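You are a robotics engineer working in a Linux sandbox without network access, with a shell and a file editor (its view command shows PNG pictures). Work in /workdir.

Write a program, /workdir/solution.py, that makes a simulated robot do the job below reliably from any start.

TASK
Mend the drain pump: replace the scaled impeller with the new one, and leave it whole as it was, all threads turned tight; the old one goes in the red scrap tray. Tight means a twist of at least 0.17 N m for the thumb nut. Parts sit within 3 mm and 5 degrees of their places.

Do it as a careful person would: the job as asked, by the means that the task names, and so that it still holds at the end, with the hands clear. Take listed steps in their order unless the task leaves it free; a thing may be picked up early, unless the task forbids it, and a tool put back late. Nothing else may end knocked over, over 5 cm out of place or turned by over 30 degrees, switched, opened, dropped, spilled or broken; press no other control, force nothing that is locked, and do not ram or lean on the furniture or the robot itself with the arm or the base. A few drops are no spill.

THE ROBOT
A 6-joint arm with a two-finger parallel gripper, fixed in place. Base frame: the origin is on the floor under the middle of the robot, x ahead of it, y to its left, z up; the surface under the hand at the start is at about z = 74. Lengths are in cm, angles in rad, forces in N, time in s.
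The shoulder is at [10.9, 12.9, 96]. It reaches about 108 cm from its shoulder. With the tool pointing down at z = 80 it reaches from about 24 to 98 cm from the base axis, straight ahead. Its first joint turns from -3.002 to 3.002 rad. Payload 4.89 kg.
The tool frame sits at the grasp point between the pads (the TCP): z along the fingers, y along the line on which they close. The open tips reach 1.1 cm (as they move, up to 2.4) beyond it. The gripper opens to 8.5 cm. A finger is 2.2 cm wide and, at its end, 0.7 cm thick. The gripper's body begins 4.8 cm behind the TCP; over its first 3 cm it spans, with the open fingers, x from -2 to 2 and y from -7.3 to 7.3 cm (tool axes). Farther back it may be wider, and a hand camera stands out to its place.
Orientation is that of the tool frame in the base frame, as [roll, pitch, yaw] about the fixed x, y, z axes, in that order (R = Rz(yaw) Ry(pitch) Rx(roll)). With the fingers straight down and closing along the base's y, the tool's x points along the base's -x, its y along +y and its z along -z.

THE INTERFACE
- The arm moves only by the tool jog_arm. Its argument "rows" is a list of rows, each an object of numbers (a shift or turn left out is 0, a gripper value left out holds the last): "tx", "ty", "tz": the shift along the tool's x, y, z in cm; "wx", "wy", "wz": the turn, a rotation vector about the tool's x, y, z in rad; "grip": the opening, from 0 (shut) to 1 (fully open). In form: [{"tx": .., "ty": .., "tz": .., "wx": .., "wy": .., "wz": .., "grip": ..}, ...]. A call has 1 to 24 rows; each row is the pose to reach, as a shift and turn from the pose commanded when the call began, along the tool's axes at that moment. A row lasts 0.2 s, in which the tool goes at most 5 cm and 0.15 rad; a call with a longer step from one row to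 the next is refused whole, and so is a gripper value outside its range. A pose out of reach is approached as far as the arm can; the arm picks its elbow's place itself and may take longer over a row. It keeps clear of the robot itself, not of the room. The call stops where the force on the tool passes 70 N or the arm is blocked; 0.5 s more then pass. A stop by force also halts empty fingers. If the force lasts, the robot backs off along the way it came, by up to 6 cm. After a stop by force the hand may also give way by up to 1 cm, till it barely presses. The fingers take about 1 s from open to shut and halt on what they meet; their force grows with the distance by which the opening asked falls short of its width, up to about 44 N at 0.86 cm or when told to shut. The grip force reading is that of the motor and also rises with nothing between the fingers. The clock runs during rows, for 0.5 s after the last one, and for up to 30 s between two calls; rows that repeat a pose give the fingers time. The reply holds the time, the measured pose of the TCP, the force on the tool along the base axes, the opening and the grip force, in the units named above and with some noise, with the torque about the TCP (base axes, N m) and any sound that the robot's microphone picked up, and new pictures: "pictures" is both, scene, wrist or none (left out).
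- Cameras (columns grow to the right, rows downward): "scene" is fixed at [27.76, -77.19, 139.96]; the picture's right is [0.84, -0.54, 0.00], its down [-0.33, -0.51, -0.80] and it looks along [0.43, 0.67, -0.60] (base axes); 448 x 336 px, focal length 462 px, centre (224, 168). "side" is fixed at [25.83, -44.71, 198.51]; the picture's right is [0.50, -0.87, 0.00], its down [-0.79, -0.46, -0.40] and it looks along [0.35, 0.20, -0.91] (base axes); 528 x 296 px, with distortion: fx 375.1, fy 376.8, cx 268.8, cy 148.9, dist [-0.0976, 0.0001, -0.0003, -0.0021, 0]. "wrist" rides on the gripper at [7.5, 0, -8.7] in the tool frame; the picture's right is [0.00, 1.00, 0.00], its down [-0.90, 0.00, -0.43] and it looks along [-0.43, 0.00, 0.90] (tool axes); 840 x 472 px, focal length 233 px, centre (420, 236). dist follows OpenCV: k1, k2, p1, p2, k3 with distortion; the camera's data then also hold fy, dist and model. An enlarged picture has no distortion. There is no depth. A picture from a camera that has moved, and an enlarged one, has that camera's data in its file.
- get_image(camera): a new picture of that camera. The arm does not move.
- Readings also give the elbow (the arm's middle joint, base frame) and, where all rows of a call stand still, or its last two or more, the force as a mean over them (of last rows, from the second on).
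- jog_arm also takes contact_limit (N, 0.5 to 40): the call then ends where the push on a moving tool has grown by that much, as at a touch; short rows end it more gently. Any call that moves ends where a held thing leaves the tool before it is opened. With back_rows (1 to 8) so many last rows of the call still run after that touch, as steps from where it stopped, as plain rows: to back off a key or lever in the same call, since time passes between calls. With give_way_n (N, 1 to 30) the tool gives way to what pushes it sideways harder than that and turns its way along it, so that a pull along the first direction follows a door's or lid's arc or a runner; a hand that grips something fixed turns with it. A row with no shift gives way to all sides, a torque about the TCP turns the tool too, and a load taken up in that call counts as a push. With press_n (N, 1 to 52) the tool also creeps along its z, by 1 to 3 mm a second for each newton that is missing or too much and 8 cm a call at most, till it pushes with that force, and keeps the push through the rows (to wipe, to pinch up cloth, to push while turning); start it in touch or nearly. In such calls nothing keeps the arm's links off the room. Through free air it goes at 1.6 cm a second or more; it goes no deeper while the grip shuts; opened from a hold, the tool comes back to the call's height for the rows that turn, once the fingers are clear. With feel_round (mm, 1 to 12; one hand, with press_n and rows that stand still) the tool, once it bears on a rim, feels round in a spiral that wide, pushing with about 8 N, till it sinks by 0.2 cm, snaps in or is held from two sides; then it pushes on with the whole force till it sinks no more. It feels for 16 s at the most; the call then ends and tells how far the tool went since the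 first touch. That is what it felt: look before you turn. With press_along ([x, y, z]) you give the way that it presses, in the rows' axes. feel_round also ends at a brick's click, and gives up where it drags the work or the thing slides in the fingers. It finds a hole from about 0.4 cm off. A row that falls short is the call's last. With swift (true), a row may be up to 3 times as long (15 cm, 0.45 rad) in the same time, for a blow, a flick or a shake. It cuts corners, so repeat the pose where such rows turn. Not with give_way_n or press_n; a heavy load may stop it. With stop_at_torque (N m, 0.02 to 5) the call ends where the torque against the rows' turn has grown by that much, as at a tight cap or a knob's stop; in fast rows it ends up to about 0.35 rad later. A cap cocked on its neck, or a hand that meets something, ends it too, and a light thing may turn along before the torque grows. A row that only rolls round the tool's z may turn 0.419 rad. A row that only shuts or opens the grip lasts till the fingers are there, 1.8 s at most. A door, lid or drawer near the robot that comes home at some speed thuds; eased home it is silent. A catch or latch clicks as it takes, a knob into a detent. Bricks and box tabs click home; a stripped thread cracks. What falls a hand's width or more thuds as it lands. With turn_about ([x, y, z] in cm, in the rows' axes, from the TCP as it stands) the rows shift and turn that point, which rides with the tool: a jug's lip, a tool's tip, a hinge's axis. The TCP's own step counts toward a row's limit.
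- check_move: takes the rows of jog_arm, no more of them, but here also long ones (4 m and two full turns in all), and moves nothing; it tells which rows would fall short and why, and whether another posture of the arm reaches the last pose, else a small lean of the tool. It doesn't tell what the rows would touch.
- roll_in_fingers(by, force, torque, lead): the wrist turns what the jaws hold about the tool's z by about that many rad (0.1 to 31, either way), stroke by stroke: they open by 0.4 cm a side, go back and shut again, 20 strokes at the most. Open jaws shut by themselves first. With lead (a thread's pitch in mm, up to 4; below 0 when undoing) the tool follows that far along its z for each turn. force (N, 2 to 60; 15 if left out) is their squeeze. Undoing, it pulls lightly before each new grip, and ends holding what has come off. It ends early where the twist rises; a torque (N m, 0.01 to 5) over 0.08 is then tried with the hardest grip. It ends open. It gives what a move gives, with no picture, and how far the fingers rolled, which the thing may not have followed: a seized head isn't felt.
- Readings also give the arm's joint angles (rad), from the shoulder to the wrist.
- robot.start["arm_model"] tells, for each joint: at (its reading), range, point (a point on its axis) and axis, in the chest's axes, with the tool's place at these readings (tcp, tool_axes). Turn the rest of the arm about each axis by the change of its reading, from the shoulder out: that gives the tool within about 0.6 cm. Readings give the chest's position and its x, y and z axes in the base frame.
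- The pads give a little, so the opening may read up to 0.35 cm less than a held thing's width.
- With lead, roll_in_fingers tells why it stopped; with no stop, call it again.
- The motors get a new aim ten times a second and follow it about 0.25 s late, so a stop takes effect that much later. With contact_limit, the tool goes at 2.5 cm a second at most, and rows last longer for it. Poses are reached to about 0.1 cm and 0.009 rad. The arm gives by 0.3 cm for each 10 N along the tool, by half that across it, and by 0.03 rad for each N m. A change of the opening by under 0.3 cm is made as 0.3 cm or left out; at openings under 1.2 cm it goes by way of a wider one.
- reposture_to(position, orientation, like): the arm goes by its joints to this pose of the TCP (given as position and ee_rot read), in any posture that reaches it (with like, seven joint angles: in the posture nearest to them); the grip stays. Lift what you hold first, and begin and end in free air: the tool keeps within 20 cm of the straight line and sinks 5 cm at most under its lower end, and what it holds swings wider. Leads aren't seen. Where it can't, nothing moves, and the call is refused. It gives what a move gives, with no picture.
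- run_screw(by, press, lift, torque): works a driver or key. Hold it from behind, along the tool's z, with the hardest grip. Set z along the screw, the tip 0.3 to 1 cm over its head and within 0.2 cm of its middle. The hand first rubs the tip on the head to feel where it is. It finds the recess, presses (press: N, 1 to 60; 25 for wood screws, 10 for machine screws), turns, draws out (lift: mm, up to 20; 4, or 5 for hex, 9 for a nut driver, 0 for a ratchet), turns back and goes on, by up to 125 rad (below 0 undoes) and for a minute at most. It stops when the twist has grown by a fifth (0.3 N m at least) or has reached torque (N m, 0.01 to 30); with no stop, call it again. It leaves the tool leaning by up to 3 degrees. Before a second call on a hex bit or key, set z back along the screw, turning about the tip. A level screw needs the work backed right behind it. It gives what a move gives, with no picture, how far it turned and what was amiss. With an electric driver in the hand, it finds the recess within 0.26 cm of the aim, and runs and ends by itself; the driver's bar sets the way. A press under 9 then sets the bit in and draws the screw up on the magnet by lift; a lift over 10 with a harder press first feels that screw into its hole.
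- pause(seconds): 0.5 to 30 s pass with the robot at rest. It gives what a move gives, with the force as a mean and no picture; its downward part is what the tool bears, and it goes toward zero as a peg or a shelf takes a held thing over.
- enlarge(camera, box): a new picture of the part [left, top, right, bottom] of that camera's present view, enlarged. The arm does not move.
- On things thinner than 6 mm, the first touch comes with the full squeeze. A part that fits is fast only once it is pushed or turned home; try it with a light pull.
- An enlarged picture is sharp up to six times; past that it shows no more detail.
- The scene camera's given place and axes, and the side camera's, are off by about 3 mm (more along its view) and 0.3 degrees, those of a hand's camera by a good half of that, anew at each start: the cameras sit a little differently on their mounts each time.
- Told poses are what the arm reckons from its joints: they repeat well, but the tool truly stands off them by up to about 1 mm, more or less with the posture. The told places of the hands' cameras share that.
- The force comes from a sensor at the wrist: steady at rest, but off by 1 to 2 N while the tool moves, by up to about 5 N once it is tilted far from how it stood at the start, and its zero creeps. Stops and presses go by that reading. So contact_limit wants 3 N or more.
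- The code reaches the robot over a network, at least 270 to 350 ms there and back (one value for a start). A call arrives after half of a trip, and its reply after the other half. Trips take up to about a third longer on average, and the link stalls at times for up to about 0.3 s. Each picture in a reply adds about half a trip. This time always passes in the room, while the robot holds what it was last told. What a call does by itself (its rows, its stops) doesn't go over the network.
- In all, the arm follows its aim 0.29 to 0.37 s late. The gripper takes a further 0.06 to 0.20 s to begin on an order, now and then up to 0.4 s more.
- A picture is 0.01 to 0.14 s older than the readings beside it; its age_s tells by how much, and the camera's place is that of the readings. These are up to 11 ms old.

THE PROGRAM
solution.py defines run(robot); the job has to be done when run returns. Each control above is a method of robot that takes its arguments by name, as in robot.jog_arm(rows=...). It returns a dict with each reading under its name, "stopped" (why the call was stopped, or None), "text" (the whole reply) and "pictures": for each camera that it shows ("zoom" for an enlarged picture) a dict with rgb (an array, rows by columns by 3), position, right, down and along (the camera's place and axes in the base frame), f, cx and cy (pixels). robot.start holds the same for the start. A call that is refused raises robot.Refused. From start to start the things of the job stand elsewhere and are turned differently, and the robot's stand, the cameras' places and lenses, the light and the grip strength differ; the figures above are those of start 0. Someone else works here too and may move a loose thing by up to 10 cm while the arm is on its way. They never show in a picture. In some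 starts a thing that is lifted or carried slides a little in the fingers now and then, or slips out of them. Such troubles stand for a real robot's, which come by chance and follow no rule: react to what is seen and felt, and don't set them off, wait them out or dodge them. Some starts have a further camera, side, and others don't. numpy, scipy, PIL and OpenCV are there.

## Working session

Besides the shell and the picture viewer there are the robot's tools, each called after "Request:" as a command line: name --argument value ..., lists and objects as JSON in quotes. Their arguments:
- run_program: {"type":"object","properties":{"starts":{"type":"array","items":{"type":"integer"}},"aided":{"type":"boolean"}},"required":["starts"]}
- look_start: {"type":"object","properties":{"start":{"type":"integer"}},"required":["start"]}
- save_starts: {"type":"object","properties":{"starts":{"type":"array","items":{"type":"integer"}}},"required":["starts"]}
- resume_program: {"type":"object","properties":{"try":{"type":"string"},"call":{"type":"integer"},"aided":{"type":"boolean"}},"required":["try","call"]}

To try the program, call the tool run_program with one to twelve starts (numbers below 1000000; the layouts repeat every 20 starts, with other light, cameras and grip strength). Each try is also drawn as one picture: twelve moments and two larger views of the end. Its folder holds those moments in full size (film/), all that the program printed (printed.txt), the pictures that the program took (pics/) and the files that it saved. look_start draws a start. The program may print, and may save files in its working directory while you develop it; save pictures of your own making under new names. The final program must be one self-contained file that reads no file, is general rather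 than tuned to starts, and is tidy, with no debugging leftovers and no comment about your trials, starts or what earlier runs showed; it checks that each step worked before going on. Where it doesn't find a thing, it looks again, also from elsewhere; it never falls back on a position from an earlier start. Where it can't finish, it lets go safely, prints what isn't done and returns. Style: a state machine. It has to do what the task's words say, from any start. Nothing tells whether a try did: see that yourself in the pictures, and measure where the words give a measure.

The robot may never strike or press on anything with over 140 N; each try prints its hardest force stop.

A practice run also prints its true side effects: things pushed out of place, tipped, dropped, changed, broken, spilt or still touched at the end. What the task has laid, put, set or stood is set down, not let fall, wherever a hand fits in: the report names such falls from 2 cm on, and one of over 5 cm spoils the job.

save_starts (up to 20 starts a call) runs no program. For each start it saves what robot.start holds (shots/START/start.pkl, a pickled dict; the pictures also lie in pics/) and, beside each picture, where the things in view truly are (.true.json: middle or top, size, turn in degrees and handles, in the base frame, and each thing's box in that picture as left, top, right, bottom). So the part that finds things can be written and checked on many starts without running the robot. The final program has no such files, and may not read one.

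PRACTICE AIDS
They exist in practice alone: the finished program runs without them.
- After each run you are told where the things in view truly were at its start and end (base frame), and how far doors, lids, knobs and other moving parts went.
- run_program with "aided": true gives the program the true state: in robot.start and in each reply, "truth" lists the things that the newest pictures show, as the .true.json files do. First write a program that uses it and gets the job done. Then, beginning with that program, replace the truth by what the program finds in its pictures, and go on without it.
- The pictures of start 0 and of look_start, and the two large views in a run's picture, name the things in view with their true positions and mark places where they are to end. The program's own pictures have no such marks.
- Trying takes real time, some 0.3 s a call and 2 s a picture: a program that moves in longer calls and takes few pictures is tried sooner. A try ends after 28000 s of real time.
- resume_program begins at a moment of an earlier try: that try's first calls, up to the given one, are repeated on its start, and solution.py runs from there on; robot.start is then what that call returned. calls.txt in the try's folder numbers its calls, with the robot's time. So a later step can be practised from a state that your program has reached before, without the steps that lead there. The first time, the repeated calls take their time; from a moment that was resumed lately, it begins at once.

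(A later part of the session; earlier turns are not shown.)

```bash
cd /workdir && sed -n 1,520p solution.py
```

```text
"""Replaces the drain pump's impeller.  Lengths are in cm, angles in rad, forces in N."""
import contextlib
import functools
import math
import re

import cv2
import numpy as np
from scipy.optimize import least_squares
from scipy.spatial import cKDTree
from scipy.spatial.transform import Rotation

UP = np.array([0.0, 0.0, 1.0])
BENCH = 74.0


# ---------------------------------------------------------------------------- geometry

def wrap(angle, period=2 * math.pi):
    return (angle + period / 2) % period - period / 2


def turn(vector):
    return Rotation.from_rotvec(vector).as_matrix()


def frame(position=(0, 0, 0), axes=None):
    pose = np.eye(4)
    pose[:3, 3] = position
    if axes is not None:
        pose[:3, :3] = axes
    return pose


def upright(x, y, z, yaw=0.0):
    return frame((x, y, z), turn(UP * yaw))


def downward(x, y, z, yaw=0.0):
    """A tool pose with the fingers straight down; the camera is behind as seen along yaw."""
    return upright(x, y, z, yaw) @ np.diag([-1.0, 1.0, -1.0, 1.0])


def raised(pose, by):
    return frame(UP * by) @ pose


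def apply(pose, points):
    return np.asarray(points, float) @ pose[:3, :3].T + pose[:3, 3]


def yaw_of(pose):
    """The heading of a thing or of the tool, taken from its level y axis."""
    return math.atan2(-pose[0, 1], pose[1, 1])


def tilt_of(pose):
    """How far the z axis is from straight up."""
    return math.acos(max(-1.0, min(1.0, pose[2, 2])))


def lean_of(tool):
    """How far the fingers are from pointing straight down."""
    return math.pi - tilt_of(tool)


def gap(a, b):
    """The distance of two points as seen from above."""
    return math.hypot(a[0] - b[0], a[1] - b[1])


def angle_of(pose):
    return Rotation.from_matrix(pose[:3, :3]).as_rotvec()


def nudge(step):
    """The pose change for a shift and a rotation vector, given as six numbers."""
    return frame(step[:3], turn(step[3:]))


inverse = np.linalg.inv


# ---------------------------------------------------------------------------- the hand

class Hand:
    """Moves the arm to poses in the base frame, and keeps track of the pose commanded."""

    GIVE = np.array([0.015, 0.015, 0.03])   # cm for each N, along the tool's axes
    WRIST = (24.2, 10.0)                    # the wrist's first joint: behind the TCP, and inward from there
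    MID_RANGE = 58.0                        # from the shoulder, where the arm is freest
    FULL_OPENING = 8.5
    SHORT = 'out of reach'

    def __init__(self, robot):
        self.robot = robot
        self.reply = robot.start
        self.aim = self.pose
        self.zero = np.array(self.reply['contact_force'], float)
        chest = frame(self.reply['chest position'], np.array(self.reply['chest axes'], float).T)
        self.shoulder = apply(chest, self.reply['arm_model']['point'][0])

    @property
    def pose(self):
        return frame(self.reply['position'], Rotation.from_euler('xyz', self.reply['ee_rot']).as_matrix())

    @property
    def position(self):
        return np.array(self.reply['position'], float)

    @property
    def force(self):
        return np.array(self.reply.get('mean force') or self.reply['contact_force'], float) - self.zero

    @property
    def opening(self):
        return self.reply['opening']

    @property
    def wrist(self):
        return self.reply['joint angles'][-1]

    @staticmethod
    def rows(steps):
        return [dict(zip(('tx', 'ty', 'tz', 'wx', 'wy', 'wz'), map(float, step))) for step in steps]

    def step_to(self, pose):
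        step = inverse(self.aim) @ pose
        return np.r_[step[:3, 3], angle_of(step)]

    def jog(self, steps, grips=None, **options):
        """One call: each step is a shift and a turn in the tool's axes. Tells why it was stopped."""
        rows = self.rows(steps)
        for row, width in zip(rows, grips or ()):
            if width is not None:
                row['grip'] = min(1.0, width / self.FULL_OPENING)
        self.reply = self.robot.jog_arm(rows=rows, **options)
        self.aim = self.aim @ nudge(np.asarray(steps[-1], float))
        stopped = self.reply['stopped'] or (self.SHORT if self.SHORT in self.reply['text'] else None)
        if stopped or 'press_n' in options or np.linalg.norm(self.aim[:3, 3] - self.position) > 1.0:
            self.resync()
        return stopped

    def resync(self):
        """Takes the pose commanded from the pose measured and from what presses on the tool."""
        self.aim = self.pose
        if 'is now the measured one' not in self.reply['text']:
            self.aim = self.aim @ frame(-self.GIVE * (self.force @ self.aim[:3, :3]))

    def follow(self, poses, width=None, **options):
        while poses:
            steps = []
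            for pose in poses[:24]:
                if steps and np.linalg.norm(self.step_to(pose)[3:]) > 2.9:
                    break
                steps.append(self.step_to(pose))
            poses = poses[len(steps):]
            stopped = self.jog(steps, [width] * len(steps), **options)
            if stopped:
                return stopped
        return None

    def bearing(self, point):
        return math.atan2(point[1] - self.shoulder[1], point[0] - self.shoulder[0])

    def wrist_at(self, goal):
        """The wrist's angle at goal, between -pi and pi."""
        swing = self.bearing(goal[:3, 3]) - self.bearing(self.aim[:3, 3])
        return wrap(self.wrist + swing + yaw_of(self.aim) - yaw_of(goal))

    def line(self, start, goal, stride):
        """Poses on the straight way to goal; the tool turns the way round that the wrist allows."""
        swing = wrap(yaw_of(goal) - yaw_of(start))
        if abs(swing) > 0.05:
            swing += 2 * math.pi * round((self.wrist - swing - self.wrist_at(goal)) / (2 * math.pi))
        lean = angle_of(inverse(frame(axes=turn(UP * swing)) @ start) @ goal)
        shift = goal[:3, 3] - start[:3, 3]
        count = max(1, math.ceil(np.linalg.norm(shift) / stride),
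                    math.ceil((abs(swing) + np.linalg.norm(lean)) / 0.14))
        return [frame(start[:3, 3] + s * shift, turn(UP * s * swing) @ start[:3, :3] @ turn(s * lean))
                for s in np.arange(1, count + 1) / count]

    def eased(self, pose):
        """The pose, shifted a little: inward if it is far, else outward and toward the robot's front."""
        bearing = self.bearing(pose[:3, 3])
        heading = bearing + math.pi if gap(pose[:3, 3], self.shoulder) > self.MID_RANGE else 0.45 * bearing
        return frame((4 * math.cos(heading), 4 * math.sin(heading), 0)) @ pose

    def reaches(self, goal, height=BENCH):
        """Whether the arm can come down to goal from this height, with its wrist well over the bench."""
        back, outward = -goal[:3, 2], (goal[:3, 3] - self.shoulder)[:2]
        inward = -back[:2] @ outward / np.linalg.norm(outward)
        if goal[2, 3] + self.WRIST[0] * back[2] - self.WRIST[1] * inward / math.hypot(inward, back[2]) < BENCH + 11:
            return False
        start = self.eased(self.aim)
        way = [start] + self.line(start, raised(goal, max(0.0, height - goal[2, 3])), 4.0)[::-4][::-1] + [goal]
        verdict = self.robot.check_move(rows=self.rows(map(self.step_to, way)))['text']
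        return all(int(row) < len(way) - 1 for row in re.findall(r'\d+', ''.join(re.findall(r'short: [^(]*', verdict))))

    def within_reach(self, goal):
        """The goal, eased as far as it takes for the arm to get there."""
        for _ in range(6):
            if self.reaches(goal):
                break
            goal = self.eased(goal)
        return goal

    def move(self, goal, stride=4.0, width=None, **options):
        """Goes to goal in a straight line, by stride cm a row."""
        return self.follow(self.line(self.aim, goal, stride), width, **options)

    def hop(self, goal, height, width=None):
        """Goes to goal by way of this height: up, across and down. Where the arm falls short, it gives way."""
        end = raised(goal, max(0.0, height - goal[2, 3]))
        descent = [end] + self.line(end, goal, 2.5) if height > goal[2, 3] else []
        for _ in range(8):
            climb = end[2, 3] - self.aim[2, 3]
            stopped = self.move(raised(self.aim, climb)) if climb > 0.3 else None
            stopped = stopped or self.follow(self.line(self.aim, end, 4.0) + descent, width)
            if stopped != self.SHORT:
                break
            self.move(raised(self.eased(self.aim), 1.0))
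        return stopped

    def settle(self, goal, width=None, tolerance=0.03):
        """Goes to goal in free air, and trims the aim till the measured pose is there."""
        for _ in range(4):
            stopped = self.move(goal, width=width)
            if stopped:
                return stopped
            off = inverse(self.aim) @ self.pose
            self.aim = self.aim @ nudge(0.6 * np.r_[off[:3, 3], angle_of(off)])
            if gap(self.position, goal[:3, 3]) < tolerance and np.linalg.norm(angle_of(off)) < 0.005:
                break
        return None

    def roll(self, angle, width=None, advance=0.0, rate=0.41, **options):
        """Sets the opening, if one is given, then advances along the tool's z and rolls about it."""
        count = max(1, math.ceil(abs(angle) / rate))
        steps = [np.zeros(6)] if width is not None else []
        if advance:
            steps.append((0, 0, advance, 0, 0, 0))
        steps += [(0, 0, advance, 0, 0, angle * (i + 1) / count) for i in range(count)]
        return self.jog(steps, [width], **options)

    def grip(self, width):
        return self.jog([np.zeros(6)], [width])

    def feel(self):
        """The force on the tool, as a mean at rest."""
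        self.jog([np.zeros(6)] * 3)
        return self.force


# ---------------------------------------------------------------------------- shapes

class Shape:
    """A thing as its sharp edges and as the solids that may hide them, in its own frame.

    rings are (z, radius) round the z axis; lines are pairs of points; drums are cylinders
    (radius, bottom, top) on the z axis, whose outlines count as edges too; blocks are pairs of
    corners; limbs are further shapes, each with its pose.
    """

    def __init__(self, rings=(), lines=(), drums=(), blocks=(), limbs=()):
        self.rings, self.lines, self.drums, self.blocks = rings, lines, drums, blocks
        self.limbs = [(shape, pose, inverse(pose)) for shape, pose in limbs if pose is not None]

    def skin(self, spacing=0.35):
        """Points all over the solids' surfaces."""
        def box(low, high):
            ticks = [np.linspace(a, b, 2 + int((b - a) / spacing)) for a, b in zip(low, high)]
            grid = np.stack(np.meshgrid(*ticks), -1).reshape(-1, 3)
            return grid[((grid == low) | (grid == high)).any(1)]

        points = [box(low, high) for low, high in self.blocks]
        for radius, bottom, top in self.drums:
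            grid = box((-radius, -radius, bottom), (radius, radius, top))
            grid[:, :2] *= radius / np.maximum(radius, np.hypot(grid[:, :1], grid[:, 1:2]))
            points.append(grid)
        return np.vstack(points + [apply(pose, shape.skin(spacing)) for shape, pose, _ in self.limbs])

    def contains(self, points, margin):
        """Which points lie in one of the solids, widened by margin."""
        inside = np.zeros(len(points), bool)
        for low, high in self.blocks:
            inside |= ((points + margin > low) & (points - margin < high)).all(1)
        for radius, bottom, top in self.drums:
            inside |= ((np.hypot(*points[:, :2].T) < radius + margin)
                       & (points[:, 2] + margin > bottom) & (points[:, 2] - margin < top))
        for shape, _, into in self.limbs:
            inside |= shape.contains(apply(into, points), margin)
        return inside

    def hides(self, points, eye):
        """Which points lie behind one of the solids as seen from eye."""
        rays = (eye - points) / np.linalg.norm(eye - points, axis=1, keepdims=True) + 1e-9
        hidden = np.zeros(len(points), bool)
        for low, high in self.blocks:
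            ends = (np.add([low, high], [[0.01], [-0.01]])[:, None] - points) / rays
            hidden |= ends.max(0).min(1) > np.maximum(ends.min(0).max(1), 0.1)
        for radius, bottom, top in self.drums:
            ends = (np.array([[bottom + 0.01], [top - 0.01]]) - points[:, 2]) / rays[:, 2]
            square = (rays[:, :2] ** 2).sum(1)
            nearest = -(points[:, :2] * rays[:, :2]).sum(1) / square
            chord = np.sqrt(np.maximum(0, nearest ** 2 + ((radius - 0.02) ** 2 - (points[:, :2] ** 2).sum(1)) / square))
            hidden |= np.minimum(ends.max(0), nearest + chord) > np.maximum(ends.min(0), nearest - chord).clip(0.1)
        for shape, _, into in self.limbs:
            hidden |= shape.hides(apply(into, points), apply(into, eye))
        return hidden

    def outline(self, eye, spacing):
        """Points on all edges, hidden or not, and the edges' directions there."""
        points, directions, lines = [np.zeros((0, 3))], [np.zeros((0, 3))], list(self.lines)
        for z, radius in self.rings:
            angles = np.linspace(0, 2 * math.pi, round(6.3 * math.sqrt(radius) / spacing), endpoint=False)
            points.append(np.c_[radius * np.cos(angles), radius * np.sin(angles), z + 0 * angles])
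            directions.append(np.c_[-np.sin(angles), np.cos(angles), 0 * angles])
        for radius, bottom, top in self.drums:
            if gap(eye, (0, 0)) > 1.2 * radius and top - bottom > 0.5:
                for side in (-1, 1):
                    angle = math.atan2(eye[1], eye[0]) + side * math.acos(radius / gap(eye, (0, 0)))
                    lines.append([(radius * math.cos(angle), radius * math.sin(angle), z) for z in (bottom, top)])
        for start, end in np.array(lines, float).reshape(-1, 2, 3):
            along, view = end - start, (start - eye) / np.linalg.norm(start - eye)
            count = round(math.sqrt(max(0.0, along @ along - (along @ view) ** 2)) / spacing)
            points.append(start + along * ((np.arange(count) + 0.5) / max(count, 1))[:, None])
            directions.append(np.tile(along / np.linalg.norm(along), (count, 1)))
        for shape, pose, into in self.limbs:
            more, ways = shape.outline(apply(into, eye), spacing)
            points.append(apply(pose, more))
            directions.append(ways @ into[:3, :3])
        return np.vstack(points), np.vstack(directions)

    def edges(self, eye, spacing=0.12):
        """Points on the edges that eye sees, and the edges' directions there."""
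        points, directions = self.outline(eye, spacing)
        seen = ~self.hides(points, eye)
        return points[seen], directions[seen]


# ---------------------------------------------------------------------------- pictures

def tones(rgb, blur):
    """Brightness and two opposed colours, on a log scale so that the exposure drops out."""
    red, green, blue = np.log(cv2.GaussianBlur(rgb, (0, 0), blur) + 20).transpose(2, 0, 1)
    return np.dstack([(red + green + blue) / 3, red - green, (red + green) / 2 - blue])


def sample(image, pixels, outside=None):
    """The image at these pixels; beyond its border, the value outside or else the nearest one."""
    pixels = np.clip(pixels, -9, 9999).astype(np.float32)
    border = cv2.BORDER_REPLICATE if outside is None else cv2.BORDER_CONSTANT
    return cv2.remap(image, pixels, None, cv2.INTER_LINEAR, None, border, outside or 0)


class Picture:
    """A picture with its camera; mount corrects the camera's told pose, and screen stands in its way."""

    def __init__(self, data, mount=np.eye(4), screen=Shape()):
        self.rgb, self.screen = np.asarray(data['rgb'], np.float32), screen
        axes = np.array([data['right'], data['down'], data['along']], float).T
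        self.told = frame(data['position'], Rotation.from_matrix(axes).as_matrix())
        self.pose = self.told @ mount
        self.focal, self.centre = data['f'], np.array([data['cx'], data['cy']], float)
        self.size = np.array(self.rgb.shape[1::-1])
        self.fine = tones(self.rgb, 1.0)
        self.grain = 0.002 + 2.0 * np.median(np.linalg.norm(np.diff(self.fine[::3], axis=1), axis=2))

    @property
    def eye(self):
        return self.pose[:3, 3]

    def project(self, points):
        local = (np.asarray(points, float) - self.eye) @ self.pose[:3, :3]
        return self.centre - 0.5 + self.focal * local[..., :2] / np.maximum(local[..., 2:], 1e-3)

    def at_height(self, pixels, z):
        flat = (np.asarray(pixels) + 0.5 - self.centre) / self.focal
        rays = flat @ self.pose[:3, :2].T + self.pose[:3, 2]
        return self.eye + rays * (z - self.eye[2]) / np.minimum(rays[..., 2:], -1e-3)

    def shows(self, points, margin=2):
        pixels = self.project(points)
        return np.all((pixels >= margin) & (pixels < self.size - 1 - margin), axis=-1)

    def trace(self, points, directions):
        """Where points on edges are in the picture, and the unit normals of the edges there."""
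        pixels = self.project(points)
        normals = (self.project(points + 0.01 * directions) - pixels) @ [[0, -1], [1, 0]]
        return pixels, normals / (np.linalg.norm(normals, axis=1, keepdims=True) + 1e-12)


def edge_candidates(picture, pixels, normals, reach, count=5):
    """The strongest edges across each pixel within reach: their offsets, and weights from 0 to 1."""
    offsets = np.arange(-reach, reach + 1.0)
    across = pixels[:, None] + normals[:, None] * offsets[:, None]
    along = (normals @ [[0, 1], [-1, 0]])[:, None]
    bands = np.array([sample(picture.fine, across + along * side) for side in (-2, 0, 2)])
    steep = np.linalg.norm(np.gradient(bands.mean(0), axis=1), axis=2)
    strength = np.maximum(steep - 0.2 * np.linalg.norm(bands[2] - bands[0], axis=2), 0)
    before, here, after = steep[:, :-2], steep[:, 1:-1], steep[:, 2:]
    peaks = strength[:, 1:-1] * ((here > before) & (here >= after))
    places = offsets[1:-1] + 0.5 * (before - after) / np.minimum(before - 2 * here + after, -1e-9)
    best = np.argsort(-peaks, axis=1)[:, :count]
    peaks = np.take_along_axis(peaks, best, 1)
    return np.take_along_axis(places, best, 1), peaks ** 2 / (peaks ** 2 + picture.grain ** 2)


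def fit(pictures, shape, pose, spread, about=np.eye(4)):
    """Shifts and turns pose, by about spread at most, till the shape's edges lie on the pictures'.

    spread is taken along and round the axes of about, a frame that rides with the shape. Gives the
    pose, and the share of edges found.
    """
    def changed(step):
        return pose @ about @ nudge(step) @ inverse(about)

    def evidence(picture, narrowing):
        points, directions = shape.edges(apply(inverse(pose), picture.eye))
        keep = picture.shows(apply(pose, points)) & ~picture.screen.hides(apply(pose, points), picture.eye)
        if keep.sum() < max(20, 0.35 * len(keep)):
            return None
        points = points[keep]
        pixels, normals = picture.trace(apply(pose, points), directions[keep] @ pose[:3, :3].T)
        slopes = np.array([((picture.project(apply(changed(step), points)) - pixels) * normals).sum(1)
                           for step in np.diag(1e-3 * spread)]).T / 1e-3
        reach = int(min(narrowing * np.abs(slopes).sum(1).max() + 5, 90))
        return slopes, *edge_candidates(picture, pixels, normals, reach), [reach]

    def support(steps, width):
        return weights * np.exp(-0.5 * (((steps @ slopes.T)[..., None] - places) / width) ** 2)

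    spread, quality = np.asarray(spread, float), 0.0
    scatter = np.random.default_rng(0).uniform(-1, 1, (600, 6))
    scatter[0] = 0
    for narrowing in (1.0, 0.25):
        seen = [found for found in (evidence(picture, narrowing) for picture in pictures) if found]
        if 2 * len(seen) <= len(pictures):
            return pose, 0.0
        slopes, places, weights, reaches = map(np.concatenate, zip(*seen))
        widest = max(1.2, reaches.max() / 12)
        steps = narrowing * scatter
        steps = steps[np.argsort(-support(steps, widest).max(2).sum(1))[:6]]
        for width in np.geomspace(widest, 1.2, 6).repeat(2):
            backing = support(steps, width)
            pull, target = backing.max(2), places[np.arange(len(places)), backing.argmax(2)]
            normal = np.einsum('sn,ni,nj->sij', pull, slopes, slopes) + 8 * width ** 2 * np.eye(6)
            steps = np.linalg.solve(normal, ((pull * target) @ slopes)[..., None])[..., 0]
        found = support(steps, 1.5).max(2).mean(1)
        pose, quality = changed(steps[found.argmax()] * spread), found.max()
    return pose, quality


def bearing_field(picture, point, coarseness):
    """At each pixel the normal of the edge there, as a doubled angle, of length 0 to 1."""
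    scale = coarseness * picture.focal / np.linalg.norm(point - picture.eye)
    image = tones(picture.rgb, max(0.6, 0.05 * scale))
    dx, dy = (cv2.Sobel(image, cv2.CV_32F, *order) / 8 for order in ((1, 0), (0, 1)))
    tensor = np.dstack([(dx * dx - dy * dy).sum(2), 2 * (dx * dy).sum(2), (dx * dx + dy * dy).sum(2)])
    tensor = cv2.GaussianBlur(tensor, (0, 0), max(0.6, 0.07 * scale))
    return tensor[..., :2] / (tensor[..., 2:] + 3 * np.median(tensor[..., 2]) + 1e-6)


def lattice(half, step, tall=0.0):
    """Shifts that fill a square, or a box that reaches tall up and down."""
    level, upward = (np.arange(-round(size / step), round(size / step) + 1) * step for size in (half, tall))
    return np.stack(np.meshgrid(level, level, upward), -1).reshape(-1, 3)


def sweep(pictures, shape, poses, shifts, coarseness=1.0):
    """Tries each pose at all these shifts. Gives (score, pose) for each at its best, best first."""
    fields = [bearing_field(picture, poses[0][:3, 3], coarseness) for picture in pictures]
    found = []
    for pose in poses:
        scores = np.zeros(len(shifts))
        for picture, field in zip(pictures, fields):
            points, directions = shape.edges(apply(inverse(pose), picture.eye), spacing=0.3)
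            points = apply(pose, points)
            _, normals = picture.trace(points, directions @ pose[:3, :3].T)
            doubled = np.c_[normals[:, 0] ** 2 - normals[:, 1] ** 2, 2 * normals.prod(1)].astype(np.float32)
            x, y, z = (np.add.outer(*both, dtype=np.float32) for both in
                       zip((shifts @ picture.pose[:3, :3]).T, apply(inverse(picture.pose), points).T))
            pixels = np.dstack([x / z, y / z]) * np.float32(picture.focal) + np.float32(picture.centre - 0.5)
            scores += sample(field, pixels, outside=0).reshape(len(shifts), -1) @ doubled.ravel() / len(points)
        found.append((scores.max() / len(pictures), frame(shifts[scores.argmax()]) @ pose))
    return sorted(found, key=lambda item: -item[0])


# ---------------------------------------------------------------------------- the things

SEAT = BENCH + 6.0          # where the housing stands on the pump
STUD_Y = 5.2                # the studs are on the pump's y axis; its spout points along -x
SIDES = (-1, 1)


def centred(x, y, bottom, top):
    """A block of these half sizes round the z axis."""
    return (-x, -y, bottom), (x, y, top)


def pair(shape, y, z=0.0):
    """Limbs for a shape on both sides, the second one turned round."""
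    return [(shape, upright(0, y, z)), (shape, upright(0, -y, z, math.pi))]


NUT = Shape(rings=[(4.4, 1.1), (0.05, 0.75), (1.1, 0.75), (0, 0.25), (3.0, 1.1)],
            drums=[(0.75, 0.05, 1.1), (0.55, 1.5, 3.1), (1.25, 3.15, 4.15), (1.1, 4.15, 4.4)])
HOUSING_BODY = Shape(rings=[(6.1, 1.14), (6.1, 1.44), (3.24, 3.3), (0.1, 3.5), (0, 3.0)],
                     drums=[(3.5, 0.1, 2.85), (3.25, 2.85, 3.2), (1.46, 3.3, 6.1)])
EAR = Shape(rings=[(0.58, 0.29), (0.58, 0.89), (0, 0.29), (0, 0.89)], drums=[(0.88, 0.02, 0.5)],
            lines=[((s * 0.76, -1.5, z), (s * 0.76, -0.6, z)) for s in SIDES for z in (0, 0.56)],
            blocks=[((-0.74, -1.8, 0), (0.74, 0, 0.55))])
SPOUT = Shape(rings=[(5.9, 0.9), (5.9, 0.7)], drums=[(0.98, 3.5, 5.85)])
HOUSING = Shape(limbs=[(HOUSING_BODY, frame()), (SPOUT, frame((0, 0, 1.6), turn((0, -math.pi / 2, 0))))]
                + pair(EAR, STUD_Y))
ROTOR = Shape(rings=[(0.15, 2.22), (2.28, 0.71), (0, 0.33), (0, 0.68)], drums=[(0.72, 0.2, 2.28), (2.0, 0.02, 0.14)])
VANE = Shape(lines=[((0.9, s * 0.1, 1.28), (2.15, s * 0.1, 1.28)) for s in SIDES] + [((2.2, 0, 0.2), (2.2, 0, 1.28))],
             blocks=[((0, -0.1, 0.02), (2.18, 0.1, 1.28))])
IMPELLER = Shape(limbs=[(ROTOR, frame())] + [(VANE, upright(0, 0, 0, n * math.pi / 2)) for n in range(4)])
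```

```bash
cd /workdir && sed -n 520,1000p solution.py
```

```text
IMPELLER = Shape(limbs=[(ROTOR, frame())] + [(VANE, upright(0, 0, 0, n * math.pi / 2)) for n in range(4)])
CLOSED_PUMP = Shape(limbs=[(HOUSING, frame())] + pair(NUT, STUD_Y, 0.6))
PUMP_BODY = Shape(drums=[(3.4, -1.3, 0), (0.3, 0, 1.9)], limbs=pair(Shape(drums=[(0.25, 0, 1.6)]), STUD_Y),
                  blocks=[centred(6.3, 8, -6, -4.8), centred(2.8, 3.1, -4.8, -1.2), centred(1.7, 4.2, -4.8, -1.3),
                          ((2.6, -2.4, -4.8), (4.9, 2.4, -1.5)), centred(0.9, 6.1, -0.6, 0)])
TRAY = Shape(blocks=[centred(5, 4.25, -0.4, 0), ((4.5, -4.25, 0), (5, 4.25, 2.6)), ((-5, -4.25, 0), (-4.5, 4.25, 2.6))],
             limbs=pair(Shape(blocks=[centred(5, 0.25, 0, 2.6)]), 4.0))


def fingertips(opening):
    """How far the fingers reach beyond the TCP at this opening."""
    return 2.4 - 1.3 * (opening / 8.5) ** 3


def fingers(opening):
    """The two fingers with their links at this opening, in the tool's frame."""
    tip = fingertips(opening)
    finger = Shape(blocks=[((-1.15, -0.05, -5), (1.15, 0.8, tip)), ((-1.15, 0, -5), (1.15, 1.3, tip - 1.2)),
                           ((-2, 0.3, -8), (2, 2.5, tip - 3.5))])
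    return Shape(blocks=[centred(2, 7.3, -8, -4.5)], limbs=pair(finger, opening / 2))


@functools.cache
def gripper(opening):
    """The whole gripper with its camera and the end of the arm, and points all over it."""
    shape = Shape(drums=[(4.5, -20, -8), (6.5, -30, -20)], blocks=[((4, -2.3, -12), (9.7, 2.3, -7.6))],
                  limbs=[(fingers(opening), frame())])
    return shape, shape.skin(0.8)


class Relief:
    """The height of the things on the bench over each spot, each thing widened by a margin."""

    CELL, CELLS = 0.25, 480

    def __init__(self, points, middle, margin):
        self.corner = middle[:2] - self.CELL * self.CELLS / 2
        heights = np.full((self.CELLS, self.CELLS), BENCH, np.float32)
        np.maximum.at(heights, self.cells(points), points[:, 2])
        size = 2 * round(margin / self.CELL) + 1
        self.heights = cv2.dilate(cv2.morphologyEx(heights, cv2.MORPH_CLOSE, np.ones((3, 3))),
                                  cv2.getStructuringElement(cv2.MORPH_ELLIPSE, (size, size)))

    def cells(self, points):
        index = np.clip(((points[..., :2] - self.corner) / self.CELL).astype(int), 0, self.CELLS - 1)
        return index[..., 0], index[..., 1]

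    def clearance(self, points):
        """By how much these points could sink before one of them touches."""
        return (points[..., 2] - self.heights[self.cells(points)]).min(-1)


def calibrate(pictures, pump):
    """From views of the closed pump all round: the camera's error on its mount, and the pump's pose."""
    marks = np.array([(0, -STUD_Y, 5.0), (0, STUD_Y, 5.0), (0, 0, 6.1)])
    seen = []
    for picture in pictures:
        pose, quality = fit([picture], CLOSED_PUMP, pump, (0.6, 0.6, 0.4, 0, 0, 0.06))
        if quality > 0.3:
            seen.append((picture, apply(inverse(picture.pose) @ pose, marks)))
    if len(seen) < len(pictures) - 1:
        return None

    def misses(values):
        mount, pose = nudge(values[:6]), pump @ upright(*values[6:8], 0, values[8])
        result = [0.03 * values[:6] / np.repeat([0.25, 0.004], 3)]
        for picture, found in seen:
            local = apply(inverse(picture.told @ mount) @ pose, marks)
            result.append((local[:, :2] * found[:, 2:] / local[:, 2:] - found[:, :2]).ravel())
        return np.concatenate(result)

    solved = least_squares(misses, np.zeros(9), loss='soft_l1', f_scale=0.03, x_scale='jac')
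    if np.median(np.abs(solved.fun)) > 0.05:
        return None
    return nudge(solved.x[:6]), pump @ upright(*solved.x[6:8], 0, solved.x[8])


def find_pose(pictures, part, point, spread=2.2):
    """The pose of a part that lies anyhow with its middle near point, and the share of edges found."""
    def sunk(points):
        return pictures[0].screen.contains(points, -0.4) | (points[:, 2] < BENCH - 0.4)

    middle, count = frame((0, 0, part.height / 2)), 300
    point = np.maximum(point, (-np.inf, -np.inf, BENCH + part.height / 2))
    poses = [frame(point, turn(UP * 2.39996 * n) @ turn((0, tilt, 0))) @ inverse(middle)
             for n, tilt in enumerate(np.arccos(np.linspace(1, -1, count)))]
    shifts = part.size * lattice(spread, 0.22, 2.0)
    shifts = shifts[(point[2] + shifts[:, 2] > BENCH + 0.8 * part.size) & ~sunk(point + shifts)]
    guesses = []
    for _, pose in sweep(pictures, part.core, poses, shifts, coarseness=1.3 * part.size):
        if len(guesses) < 6 and all(pose[:3, 2] @ other[:3, 2] < 0.92 for other in guesses):
            guesses.append(pose)
    found = []
    for pose in guesses:
        pose = fit(pictures, part.core, pose, (0.3, 0.3, 0.3, 0.12, 0.12, 0), middle)[0]
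        pose = sweep(pictures, part.shape, part.turns(pose), lattice(0.1, 0.1, 0.1))[0][1]
        pose, quality = fit(pictures, part.shape, pose, (0.15, 0.15, 0.15, 0.06, 0.06, 0.1), middle)
        found.append((pose, quality * (sunk(apply(pose, part.skin)).mean() < 0.03)))
    return max(found, key=lambda item: item[1])


def changed_places(before, after, points, size):
    """Those of the points where a thing of this size has come or gone between two sets of like views."""
    votes, pixels, blurs = [], [], []
    for old, new in zip(before, after):
        bench = new.at_height(np.dstack(np.meshgrid(*map(np.arange, new.size))), BENCH + 1)
        change = new.fine - sample(old.fine, old.project(bench))
        change = np.linalg.norm((change - np.median(change, axis=(0, 1))) * (1, 2.5, 2.5), axis=2)
        change = cv2.morphologyEx(np.float32(change / 0.4).clip(0, 1), cv2.MORPH_OPEN, np.ones((5, 5)))
        blurs.append(size * new.focal / (new.eye[2] - BENCH))
        pixels.append(new.project(points))
        near, far = (cv2.GaussianBlur(change, (0, 0), blurs[-1] * scale) for scale in (1, 3))
        seen = new.shows(points) & ~new.screen.hides(points.reshape(-1, 3), new.eye).reshape(points.shape[:2])
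        votes.append(np.where(seen, sample(near - far, pixels[-1]).clip(0.02), 0.1))
    places = []
    while len(places) < 5:
        total = np.prod(votes, axis=0) ** (1 / len(votes)) * (1 - 0.02 * (points[..., 2] - BENCH))
        best = np.unravel_index(total.argmax(), total.shape)
        if total[best] < 0.11:
            break
        places.append(points[best])
        for vote, where, blur in zip(votes, pixels, blurs):
            vote[np.linalg.norm(where - where[best], axis=2) < 3 * blur] = 0.05
    return places


def plan_view(picture, centre, half, step=0.25):
    """The picture laid flat on a level grid about the pose centre: its tones, and the grid's points."""
    ticks = np.arange(-half, half, step)
    points = apply(centre, np.dstack([*np.meshgrid(ticks, ticks), np.zeros((len(ticks),) * 2)]))
    return tones(sample(picture.rgb, picture.project(points), outside=0), 0.7), points


def find_tray(picture, near, half):
    """The pose of the red tray's floor, or None."""
    view, points = plan_view(picture, upright(near[0], near[1], BENCH + 3), half)
    red = cv2.morphologyEx((view[..., 1] > 0.6).astype(np.uint8), cv2.MORPH_CLOSE, np.ones((5, 5)))
    best = None
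    for outline in cv2.findContours(red, cv2.RETR_EXTERNAL, cv2.CHAIN_APPROX_NONE)[0]:
        middle, sides, degrees = cv2.minAreaRect(points[outline[:, 0, 1], outline[:, 0, 0], :2].astype(np.float32))
        misfit = abs(max(sides) - 10) + abs(min(sides) - 8.5)
        if min(sides) > 6 and max(sides) < 16 and (best is None or misfit < best[0]):
            best = misfit, upright(*middle, BENCH + 0.4, math.radians(degrees + 90 * (sides[1] > sides[0])))


def find_clutter(picture, centre, half):
    """Points of a grid on the bench, and those among them that aren't bare wood."""
    view, points = plan_view(picture, centre, half)
    middle = view[len(view) // 4:-len(view) // 4, len(view) // 4:-len(view) // 4]
    wood = np.median(middle.reshape(-1, 3), axis=0)
    steep = np.linalg.norm(np.dstack(np.gradient(view, axis=(0, 1))), axis=2)
    other = (steep > 0.07) | (view[..., 2] < 0.4 * wood[2]) | (view[..., 1] > wood[1] + 0.3)
    other = cv2.medianBlur(other.astype(np.uint8), 3)
    other[[0, -1]] = other[:, [0, -1]] = 1
    return points.reshape(-1, 3), points[other > 0]


# ---------------------------------------------------------------------------- the loose parts

LEAN = 1.1      # how far the tool may lean from straight down
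BACK = 5.0      # from how far the tool comes to a grip along its own axis
CLEAR = 1.5     # the most obstruction that still leaves the fingers some room


class Grip:
    """A way to hold a part.

    The fingers close along the y axis of pinch, a frame on the part. They are swung about that axis
    and reach bite beyond it. The plain grip, from straight over an upright part, has rank 0.
    """

    def __init__(self, skin, pinch, width, bite, swing, rank):
        self.skin, self.pinch, self.width, self.rank = skin, pinch, width, rank
        self.tool = pinch @ frame(axes=turn((0, swing, 0))) @ downward(0, 0, fingertips(width) - bite)

    def landing(self):
        """The attitude nearest to upright in which the part can be put down from this grip, or None."""
        swing, axis = lean_of(self.tool), np.cross(UP, self.tool[:3, 2] - 1e-3 * self.tool[:3, 0])
        hand = apply(self.tool, gripper(self.width)[1])
        for tilt in np.arange(max(0.0, swing - LEAN), swing + 0.1, 0.08):
            axes = turn(axis * tilt / np.linalg.norm(axis))
            if (hand @ axes[2]).min() > (self.skin @ axes[2]).min() + 0.2:
                return frame(axes=axes)
        return None

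    def obstruction(self, pose, opening, others):
        """A cost for what is in the gripper's way to the part at this pose; over CLEAR if it would touch."""
        tool = pose @ self.tool
        others, ahead = apply(inverse(tool), others), 1e4 * UP
        points = np.vstack([others, apply(inverse(self.tool), self.skin)])
        wide, shut = gripper(opening)[0], gripper(self.width + 0.3)[0]
        between = Shape(blocks=[centred(1.15, self.width / 2, -5, fingertips(self.width) - 0.3)])
        met = between.contains(others, 0).sum() + np.sum(wide.hides(points, ahead) | shut.hides(points, ahead)
                                                         | wide.hides(points + BACK * UP, -1e4 * tool[2, :3]))
        return 10 + met / 4 if met else sum(0.7 * wide.contains(others, margin).any() for margin in (0.15, 0.3, 0.5))


class Part:
    """A loose part: how it looks, how it can be held, and where it was last seen.

    core is its round part; size is the scale of its features; period is the turn after which it
    looks the same; it rights itself from a tilt under steady. Each of pinches is a frame on an axis
    that the fingers close across, the width there, the bite, and the headings round that axis; the
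    surest comes first.
    """

    def __init__(self, name, shape, core, size, period, steady, pinches):
        self.name, self.shape, self.core, self.size, self.period, self.steady = name, shape, core, size, period, steady
        self.skin = shape.skin()
        self.radius, self.height = np.hypot(*self.skin[:, :2].T).max(), self.skin[:, 2].max()
        self.grips = [Grip(self.skin, place @ upright(0, 0, 0, heading), width, bite, swing,
                           1 + 0.15 * n ** 2 if n or swing else 0)
                      for n, (place, width, bite, headings) in enumerate(pinches)
                      for heading in np.radians(headings) for swing in np.radians(np.arange(0, 360, 7.5))]
        self.plain = self.grips[0]
        self.pose, self.sure = None, False

    def middle(self, pose):
        return apply(pose, (0, 0, self.height / 2))

    def turns(self, pose):
        """The pose turned about the part's axis, in steps fine enough for one to match its edges."""
        return [pose @ upright(0, 0, 0, angle) for angle in np.arange(0, self.period or 0.1, 0.4 / self.radius)]

    def tidied(self, pose):
        """A measured pose, made upright if it nearly is; a round part that lies gets its y axis level."""
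        tilt = tilt_of(pose)
        if tilt < 0.06:
            return upright(*pose[:2, 3], BENCH if pose[2, 3] < BENCH + 0.25 else pose[2, 3], yaw_of(pose))
        if self.period:
            return pose
        return upright(*pose[:3, 3], math.atan2(pose[1, 2], pose[0, 2])) @ frame(axes=turn((0, tilt, 0)))

    def resting(self, place, attitude):
        """The pose in this attitude with the middle over place and the lowest point at its height."""
        pose = frame(axes=attitude[:3, :3])
        return frame(place - (*self.middle(pose)[:2], apply(pose, self.skin)[:, 2].min())) @ pose

    def rights_from(self, grip):
        return grip.landing is not None and tilt_of(grip.landing) < self.steady


def thumb_nut():
    return Part('thumb nut', NUT, NUT, 0.85, 0, 0.05,
                [(frame((0, 0, 3.7)), 2.48, 0.42, range(0, 360, 30)),
                 (frame((0, 0, 3.3)), 2.48, 0.42, (0, 180)),
                 (frame((0, 0, 2.2), turn((math.pi / 2, 0, 0))), 4.4, 0.45, (0, 180)),
                 (frame((0, 0, 0.6)), 1.5, 0.35, (0, 180))])


def housing():
    return Part('housing', HOUSING, HOUSING_BODY, 1.6, 2 * math.pi, 0.55,
                [(frame((0, 0, 5.0)), 3.0, 1.35, range(15, 360, 30)),
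                 (frame((0, 0, 5.0)), 3.0, 0.7, range(15, 360, 30)),
                 (frame((0, 0, 1.7)), 7.0, 1.0, range(15, 360, 30)),
                 (frame((-4.9, 0, 1.6), turn((0, -math.pi / 2, 0))), 1.96, 0.7, range(0, 360, 30))])


def impeller(name):
    return Part(name, IMPELLER, ROTOR, 0.9, math.pi / 2, 0.7,
                [(frame((0, 0, 1.9)), 1.4, 0.4, range(0, 360, 30)),
                 (frame((0, 0, 0.1)), 4.44, 0.6, range(0, 360, 15)),
                 (frame((0, 0, 0.1)), 4.44, 0.35, range(0, 360, 15))])


# ---------------------------------------------------------------------------- keeping track of things

class Setback(Exception):
    """A step didn't work; its state begins again with a fresh look."""


class Undone(Setback):
    """What the state before had done no longer holds; that state begins again."""


def check(stopped, *allowed):
    if stopped and not any(words in stopped for words in allowed):
        raise Setback(f'the move was stopped: {stopped}')


class Watcher:
    """Finds the pump, the tray and the parts with the wrist camera."""

    SEARCH_Z = BENCH + 36       # the TCP's heights: over the leaflets,
    SURVEY_Z = BENCH + 26       # for a view of the work place,
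    PASS_Z = BENCH + 16         # and for the empty hand to pass over the pump
    LEAFLET_X = 8.0             # in the pump's frame, the leaflet's foot is no nearer than this
    ELBOW_ROOM = 38.0           # from the shoulder; nearer than this the arm is cramped
    RECOGNISED = 0.45           # the share of a thing's edges that has to be seen,
    CERTAIN = 0.6               # and the share that ends a search at once

    def __init__(self, robot):
        self.robot, self.hand = robot, Hand(robot)
        self.lens = Picture(self.ask_picture('wrist'))
        self.camera_on_tool = inverse(self.hand.pose) @ self.lens.told
        self.mount = np.eye(4)
        self.pump = self.tray = None
        self.survey = self.reference = ()
        self.vain_searches = 0
        self.nuts = {side: thumb_nut() for side in SIDES}
        self.housing, self.old, self.new = housing(), impeller('scaled impeller'), impeller('new impeller')
        self.parts = [self.housing, *self.nuts.values(), self.old, self.new]

    def things(self, but=None):
        """Points all over the things that are known to be on the bench."""
        things = [(PUMP_BODY.skin(), self.pump), (TRAY.skin(), self.tray)]
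        things += [(part.skin, part.pose) for part in self.parts if part is not but]
        return np.vstack([apply(pose, skin) for skin, pose in things if pose is not None])

    def fly(self, goal, width=None):
        """Takes the empty hand to goal: over the things, unless it is above or below goal already."""
        near = gap(goal[:3, 3], self.hand.position) < 1.5
        height = goal[2, 3] if near else max(self.PASS_Z, self.things()[:, 2].max() + 4)
        check(self.hand.hop(goal, height, width))

    # ------------------------------------------------------------------ pictures

    def ask_picture(self, camera):
        return self.robot.get_image(camera=camera)['pictures'][camera]

    def screen(self):
        return Shape(limbs=[(fingers(self.hand.opening), self.hand.pose), (PUMP_BODY, self.pump), (TRAY, self.tray)])

    def picture(self):
        return Picture(self.ask_picture('wrist'), self.mount, self.screen())

    def zoom(self, point, half):
        """An enlarged wrist picture that shows half cm round the point."""
        local = apply(inverse(self.hand.pose @ self.camera_on_tool), point)
        middle = np.clip(self.lens.centre + self.lens.focal * local[:2] / local[2], 10, self.lens.size - 10)
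        reach = max(30.0, self.lens.focal * half / local[2])
        box = np.r_[np.maximum(middle - reach, 0), np.minimum(middle + reach, self.lens.size)]
        reply = self.robot.enlarge(camera='wrist', box=[int(side) for side in box])
        return Picture(reply['pictures']['zoom'], self.mount, self.screen())

    def look_from(self, pose):
        """Takes the open hand as near as it gets to this pose in the pump's frame."""
        self.fly(self.hand.within_reach(self.pump @ pose), Hand.FULL_OPENING)

    def circle(self, point, height, back, twist=0.0):
        """Takes the camera to the left of the point, in front of it and to its right, and yields at each."""
        x, y, _ = apply(inverse(self.pump), point)
        for heading in np.array([-1.4, 0, 1.4]) + twist:
            self.look_from(upright(min(x, self.LEAFLET_X + 2), y, height - SEAT, heading) @ downward(-back, 0, 0))
            yield

    # ------------------------------------------------------------------ the pump and the tray

    def find_pump(self):
        guess = self.first_guess()
        place = upright(guess[0], guess[1], 0, self.hand.bearing(guess))
        for x, y in ((-4, 0), (-16, 0), (-6, -18), (-6, 18), (-20, -25), (-20, 25)):
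            check(self.hand.hop(self.hand.within_reach(place @ downward(x, y, self.SEARCH_Z)), self.SEARCH_Z), Hand.SHORT)
            pictures = [self.picture()]
            tiles = [frame(shift) @ place @ frame((x, y, SEAT)) for shift in lattice(30, 10)]
            for _, body in sweep(pictures, HOUSING_BODY, tiles, lattice(5, 0.25))[:3]:
                score, pose = sweep(pictures, CLOSED_PUMP, self.housing.turns(body), lattice(0.4, 0.2))[0]
                if score > 0.4 and self.measure_pump(pose):
                    return
        raise Setback('it is not in sight')

    def first_guess(self):
        """Roughly where the work is: at the red tray, or else where the scene camera looks."""
        scene = Picture(self.ask_picture('scene'))
        middle = scene.at_height(scene.centre, BENCH)
        for picture in (scene, self.lens):
            tray = find_tray(picture, middle, 55)
            if tray is not None:
                return tray[:3, 3]
        return middle

    def measure_pump(self, pose):
        """Looks at the pump from all round, which also shows how the camera sits on the hand."""
        check(self.hand.hop(pose @ downward(0, 0, self.SURVEY_Z - SEAT), self.SEARCH_Z), Hand.SHORT)
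        pictures = [self.zoom(apply(pose, (0, 0, 3)), 8)]
        pose, quality = max((fit(pictures, CLOSED_PUMP, pose @ upright(0, 0, 0, yaw), (0.8, 0.8, 0.4, 0, 0, 0.1))
                             for yaw in (0, math.pi)), key=lambda found: found[1])
        if quality < self.RECOGNISED:
            return False
        pose = upright(*pose[:2, 3], SEAT, yaw_of(pose))
        check(self.hand.move(pose @ downward(0, 0, 11)))
        for wrist in (-2.35, -0.8, 0.8, 2.35):
            check(self.hand.roll(wrist - self.hand.wrist))
            pictures.append(self.zoom(apply(pose, (0, 0, 4)), 7.5))
        solved = calibrate(pictures, pose)
        if solved is None:
            return False
        self.mount, self.pump = solved
        for part, seat in ((self.housing, self.pump), (self.old, self.shaft_seat()),
                           *((nut, self.nut_seat(side)) for side, nut in self.nuts.items())):
            part.pose, part.sure = seat, True
        return True

    def nut_seat(self, side):
        return self.pump @ frame((0, side * STUD_Y, 0.6))

    def shaft_seat(self):
        return raised(self.pump, 0.3)

    def locate_tray(self, pictures):
        """Finds the tray in the picture that was taken nearest to it."""
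        found = [(picture, find_tray(picture, apply(self.pump, (0, 10, 0)), 35)) for picture in pictures]
        found = [(gap(picture.eye, tray[:3, 3]), tray) for picture, tray in found if tray is not None]
        if not found:
            raise Setback('the scrap tray is not in sight')
        self.tray = min(found, key=lambda item: item[0])[1]

    def in_tray(self, part):
        x, y, z = apply(inverse(self.tray), part.middle(part.pose))
        return abs(x) < 4.5 and abs(y) < 3.8 and z < 2.2

    # ------------------------------------------------------------------ the parts

    @staticmethod
    def is_at(part, seat):
        return part.pose is not None and gap(part.pose[:3, 3], seat[:3, 3]) < 1.0

    def take_stock(self):
        """Surveys the work place, and finds each part that isn't where it was."""
        last_touch = self.hand.position
        self.survey = [self.picture() for _ in self.circle(apply(self.pump, (-5, 1, 0)), self.SURVEY_Z, 6)]
        self.locate_tray(self.survey)
        for part in self.parts:
            if part.shape is IMPELLER and self.is_at(part, self.pump) and self.is_at(self.housing, self.pump):
                continue
            if part.sure:
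                score, pose = sweep(self.survey, part.shape, part.turns(part.pose), lattice(0.3, 0.1))[0]
                part.sure = score > 0.3
                if part.sure and part.period and not self.is_at(part, self.pump):
                    part.pose = pose
            if not part.sure:
                self.search(part, last_touch)
        self.reference = self.survey

    def clues(self, part, last_touch):
        """Lists of points where the part may be: where things have changed, then where its like is seen."""
        if part.pose is not None:
            grid = apply(self.pump @ frame((-8, 0, BENCH + 5.7 - SEAT)), lattice(30, 0.6, 4.8)).reshape(101, -1, 3)
            points = changed_places(self.reference, self.survey, grid, part.size) if self.reference else []
            points = [point for point in points if np.linalg.norm(point - part.middle(part.pose)) > part.size]
            yield sorted(points + [part.middle(part.pose)], key=lambda point: gap(point, last_touch))
        tiles = [frame(shift) @ self.pump @ frame((-5, 0, BENCH - SEAT)) for shift in lattice(30, 10)]
        for place in (None, (6, -12), (-8, -18), (-8, 18), (-20, 0), (6, 12)):
            if place:
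                self.look_from(downward(*place, self.SURVEY_Z - SEAT))
            pictures = [self.picture()] if place else self.survey
            likes = [sweep(pictures, part.shape, part.turns(pose), lattice(0.2, 0.1))[0]
                     for _, pose in sweep(pictures, part.core, tiles, lattice(5, 0.2))[:2]]
            yield [part.middle(pose) for score, pose in likes if score > 0.3]

    def search(self, part, last_touch):
        """Looks closely at each clue, from three sides, till the part is recognised."""
        def taken(point):
            return any(other is not part and other.shape is part.shape and other.sure
                       and np.linalg.norm(point - other.middle(other.pose)) < 1.2 for other in self.parts)

        twist, spread = ((0, 2.2), (0.3, 3.3), (-0.3, 4.4))[self.vain_searches % 3]
        self.vain_searches += 1
        for points in self.clues(part, last_touch):
            best, most = None, self.RECOGNISED + 0.05
            for point in points:
                if most < self.CERTAIN and not taken(point):
                    height = max(self.PASS_Z, point[2] + part.radius + 7)
                    pictures = [self.zoom(point, part.radius + 2 + spread) for _ in self.circle(point, height, 4, twist)]
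                    pose, quality = find_pose(pictures, part, point, spread)
                    if quality > most and not taken(part.middle(pose)):
                        best, most = pose, quality
            if best is not None:
                part.pose, part.sure, self.vain_searches = part.tidied(best), True, 0
                return
        raise Setback(f'the {part.name} is not in sight')

    def recognise(self, part):
        """Makes sure in a close picture that the part is where it should be, and refines its pose."""
        middle = part.middle(part.pose)
        pose, quality = fit([self.zoom(middle, part.radius + 2)], part.shape, part.pose,
                            (0.5, 0.5, 0, 0, 0, 0.15), inverse(part.pose) @ frame(middle))
        part.sure = quality > self.RECOGNISED
        if not part.sure:
```

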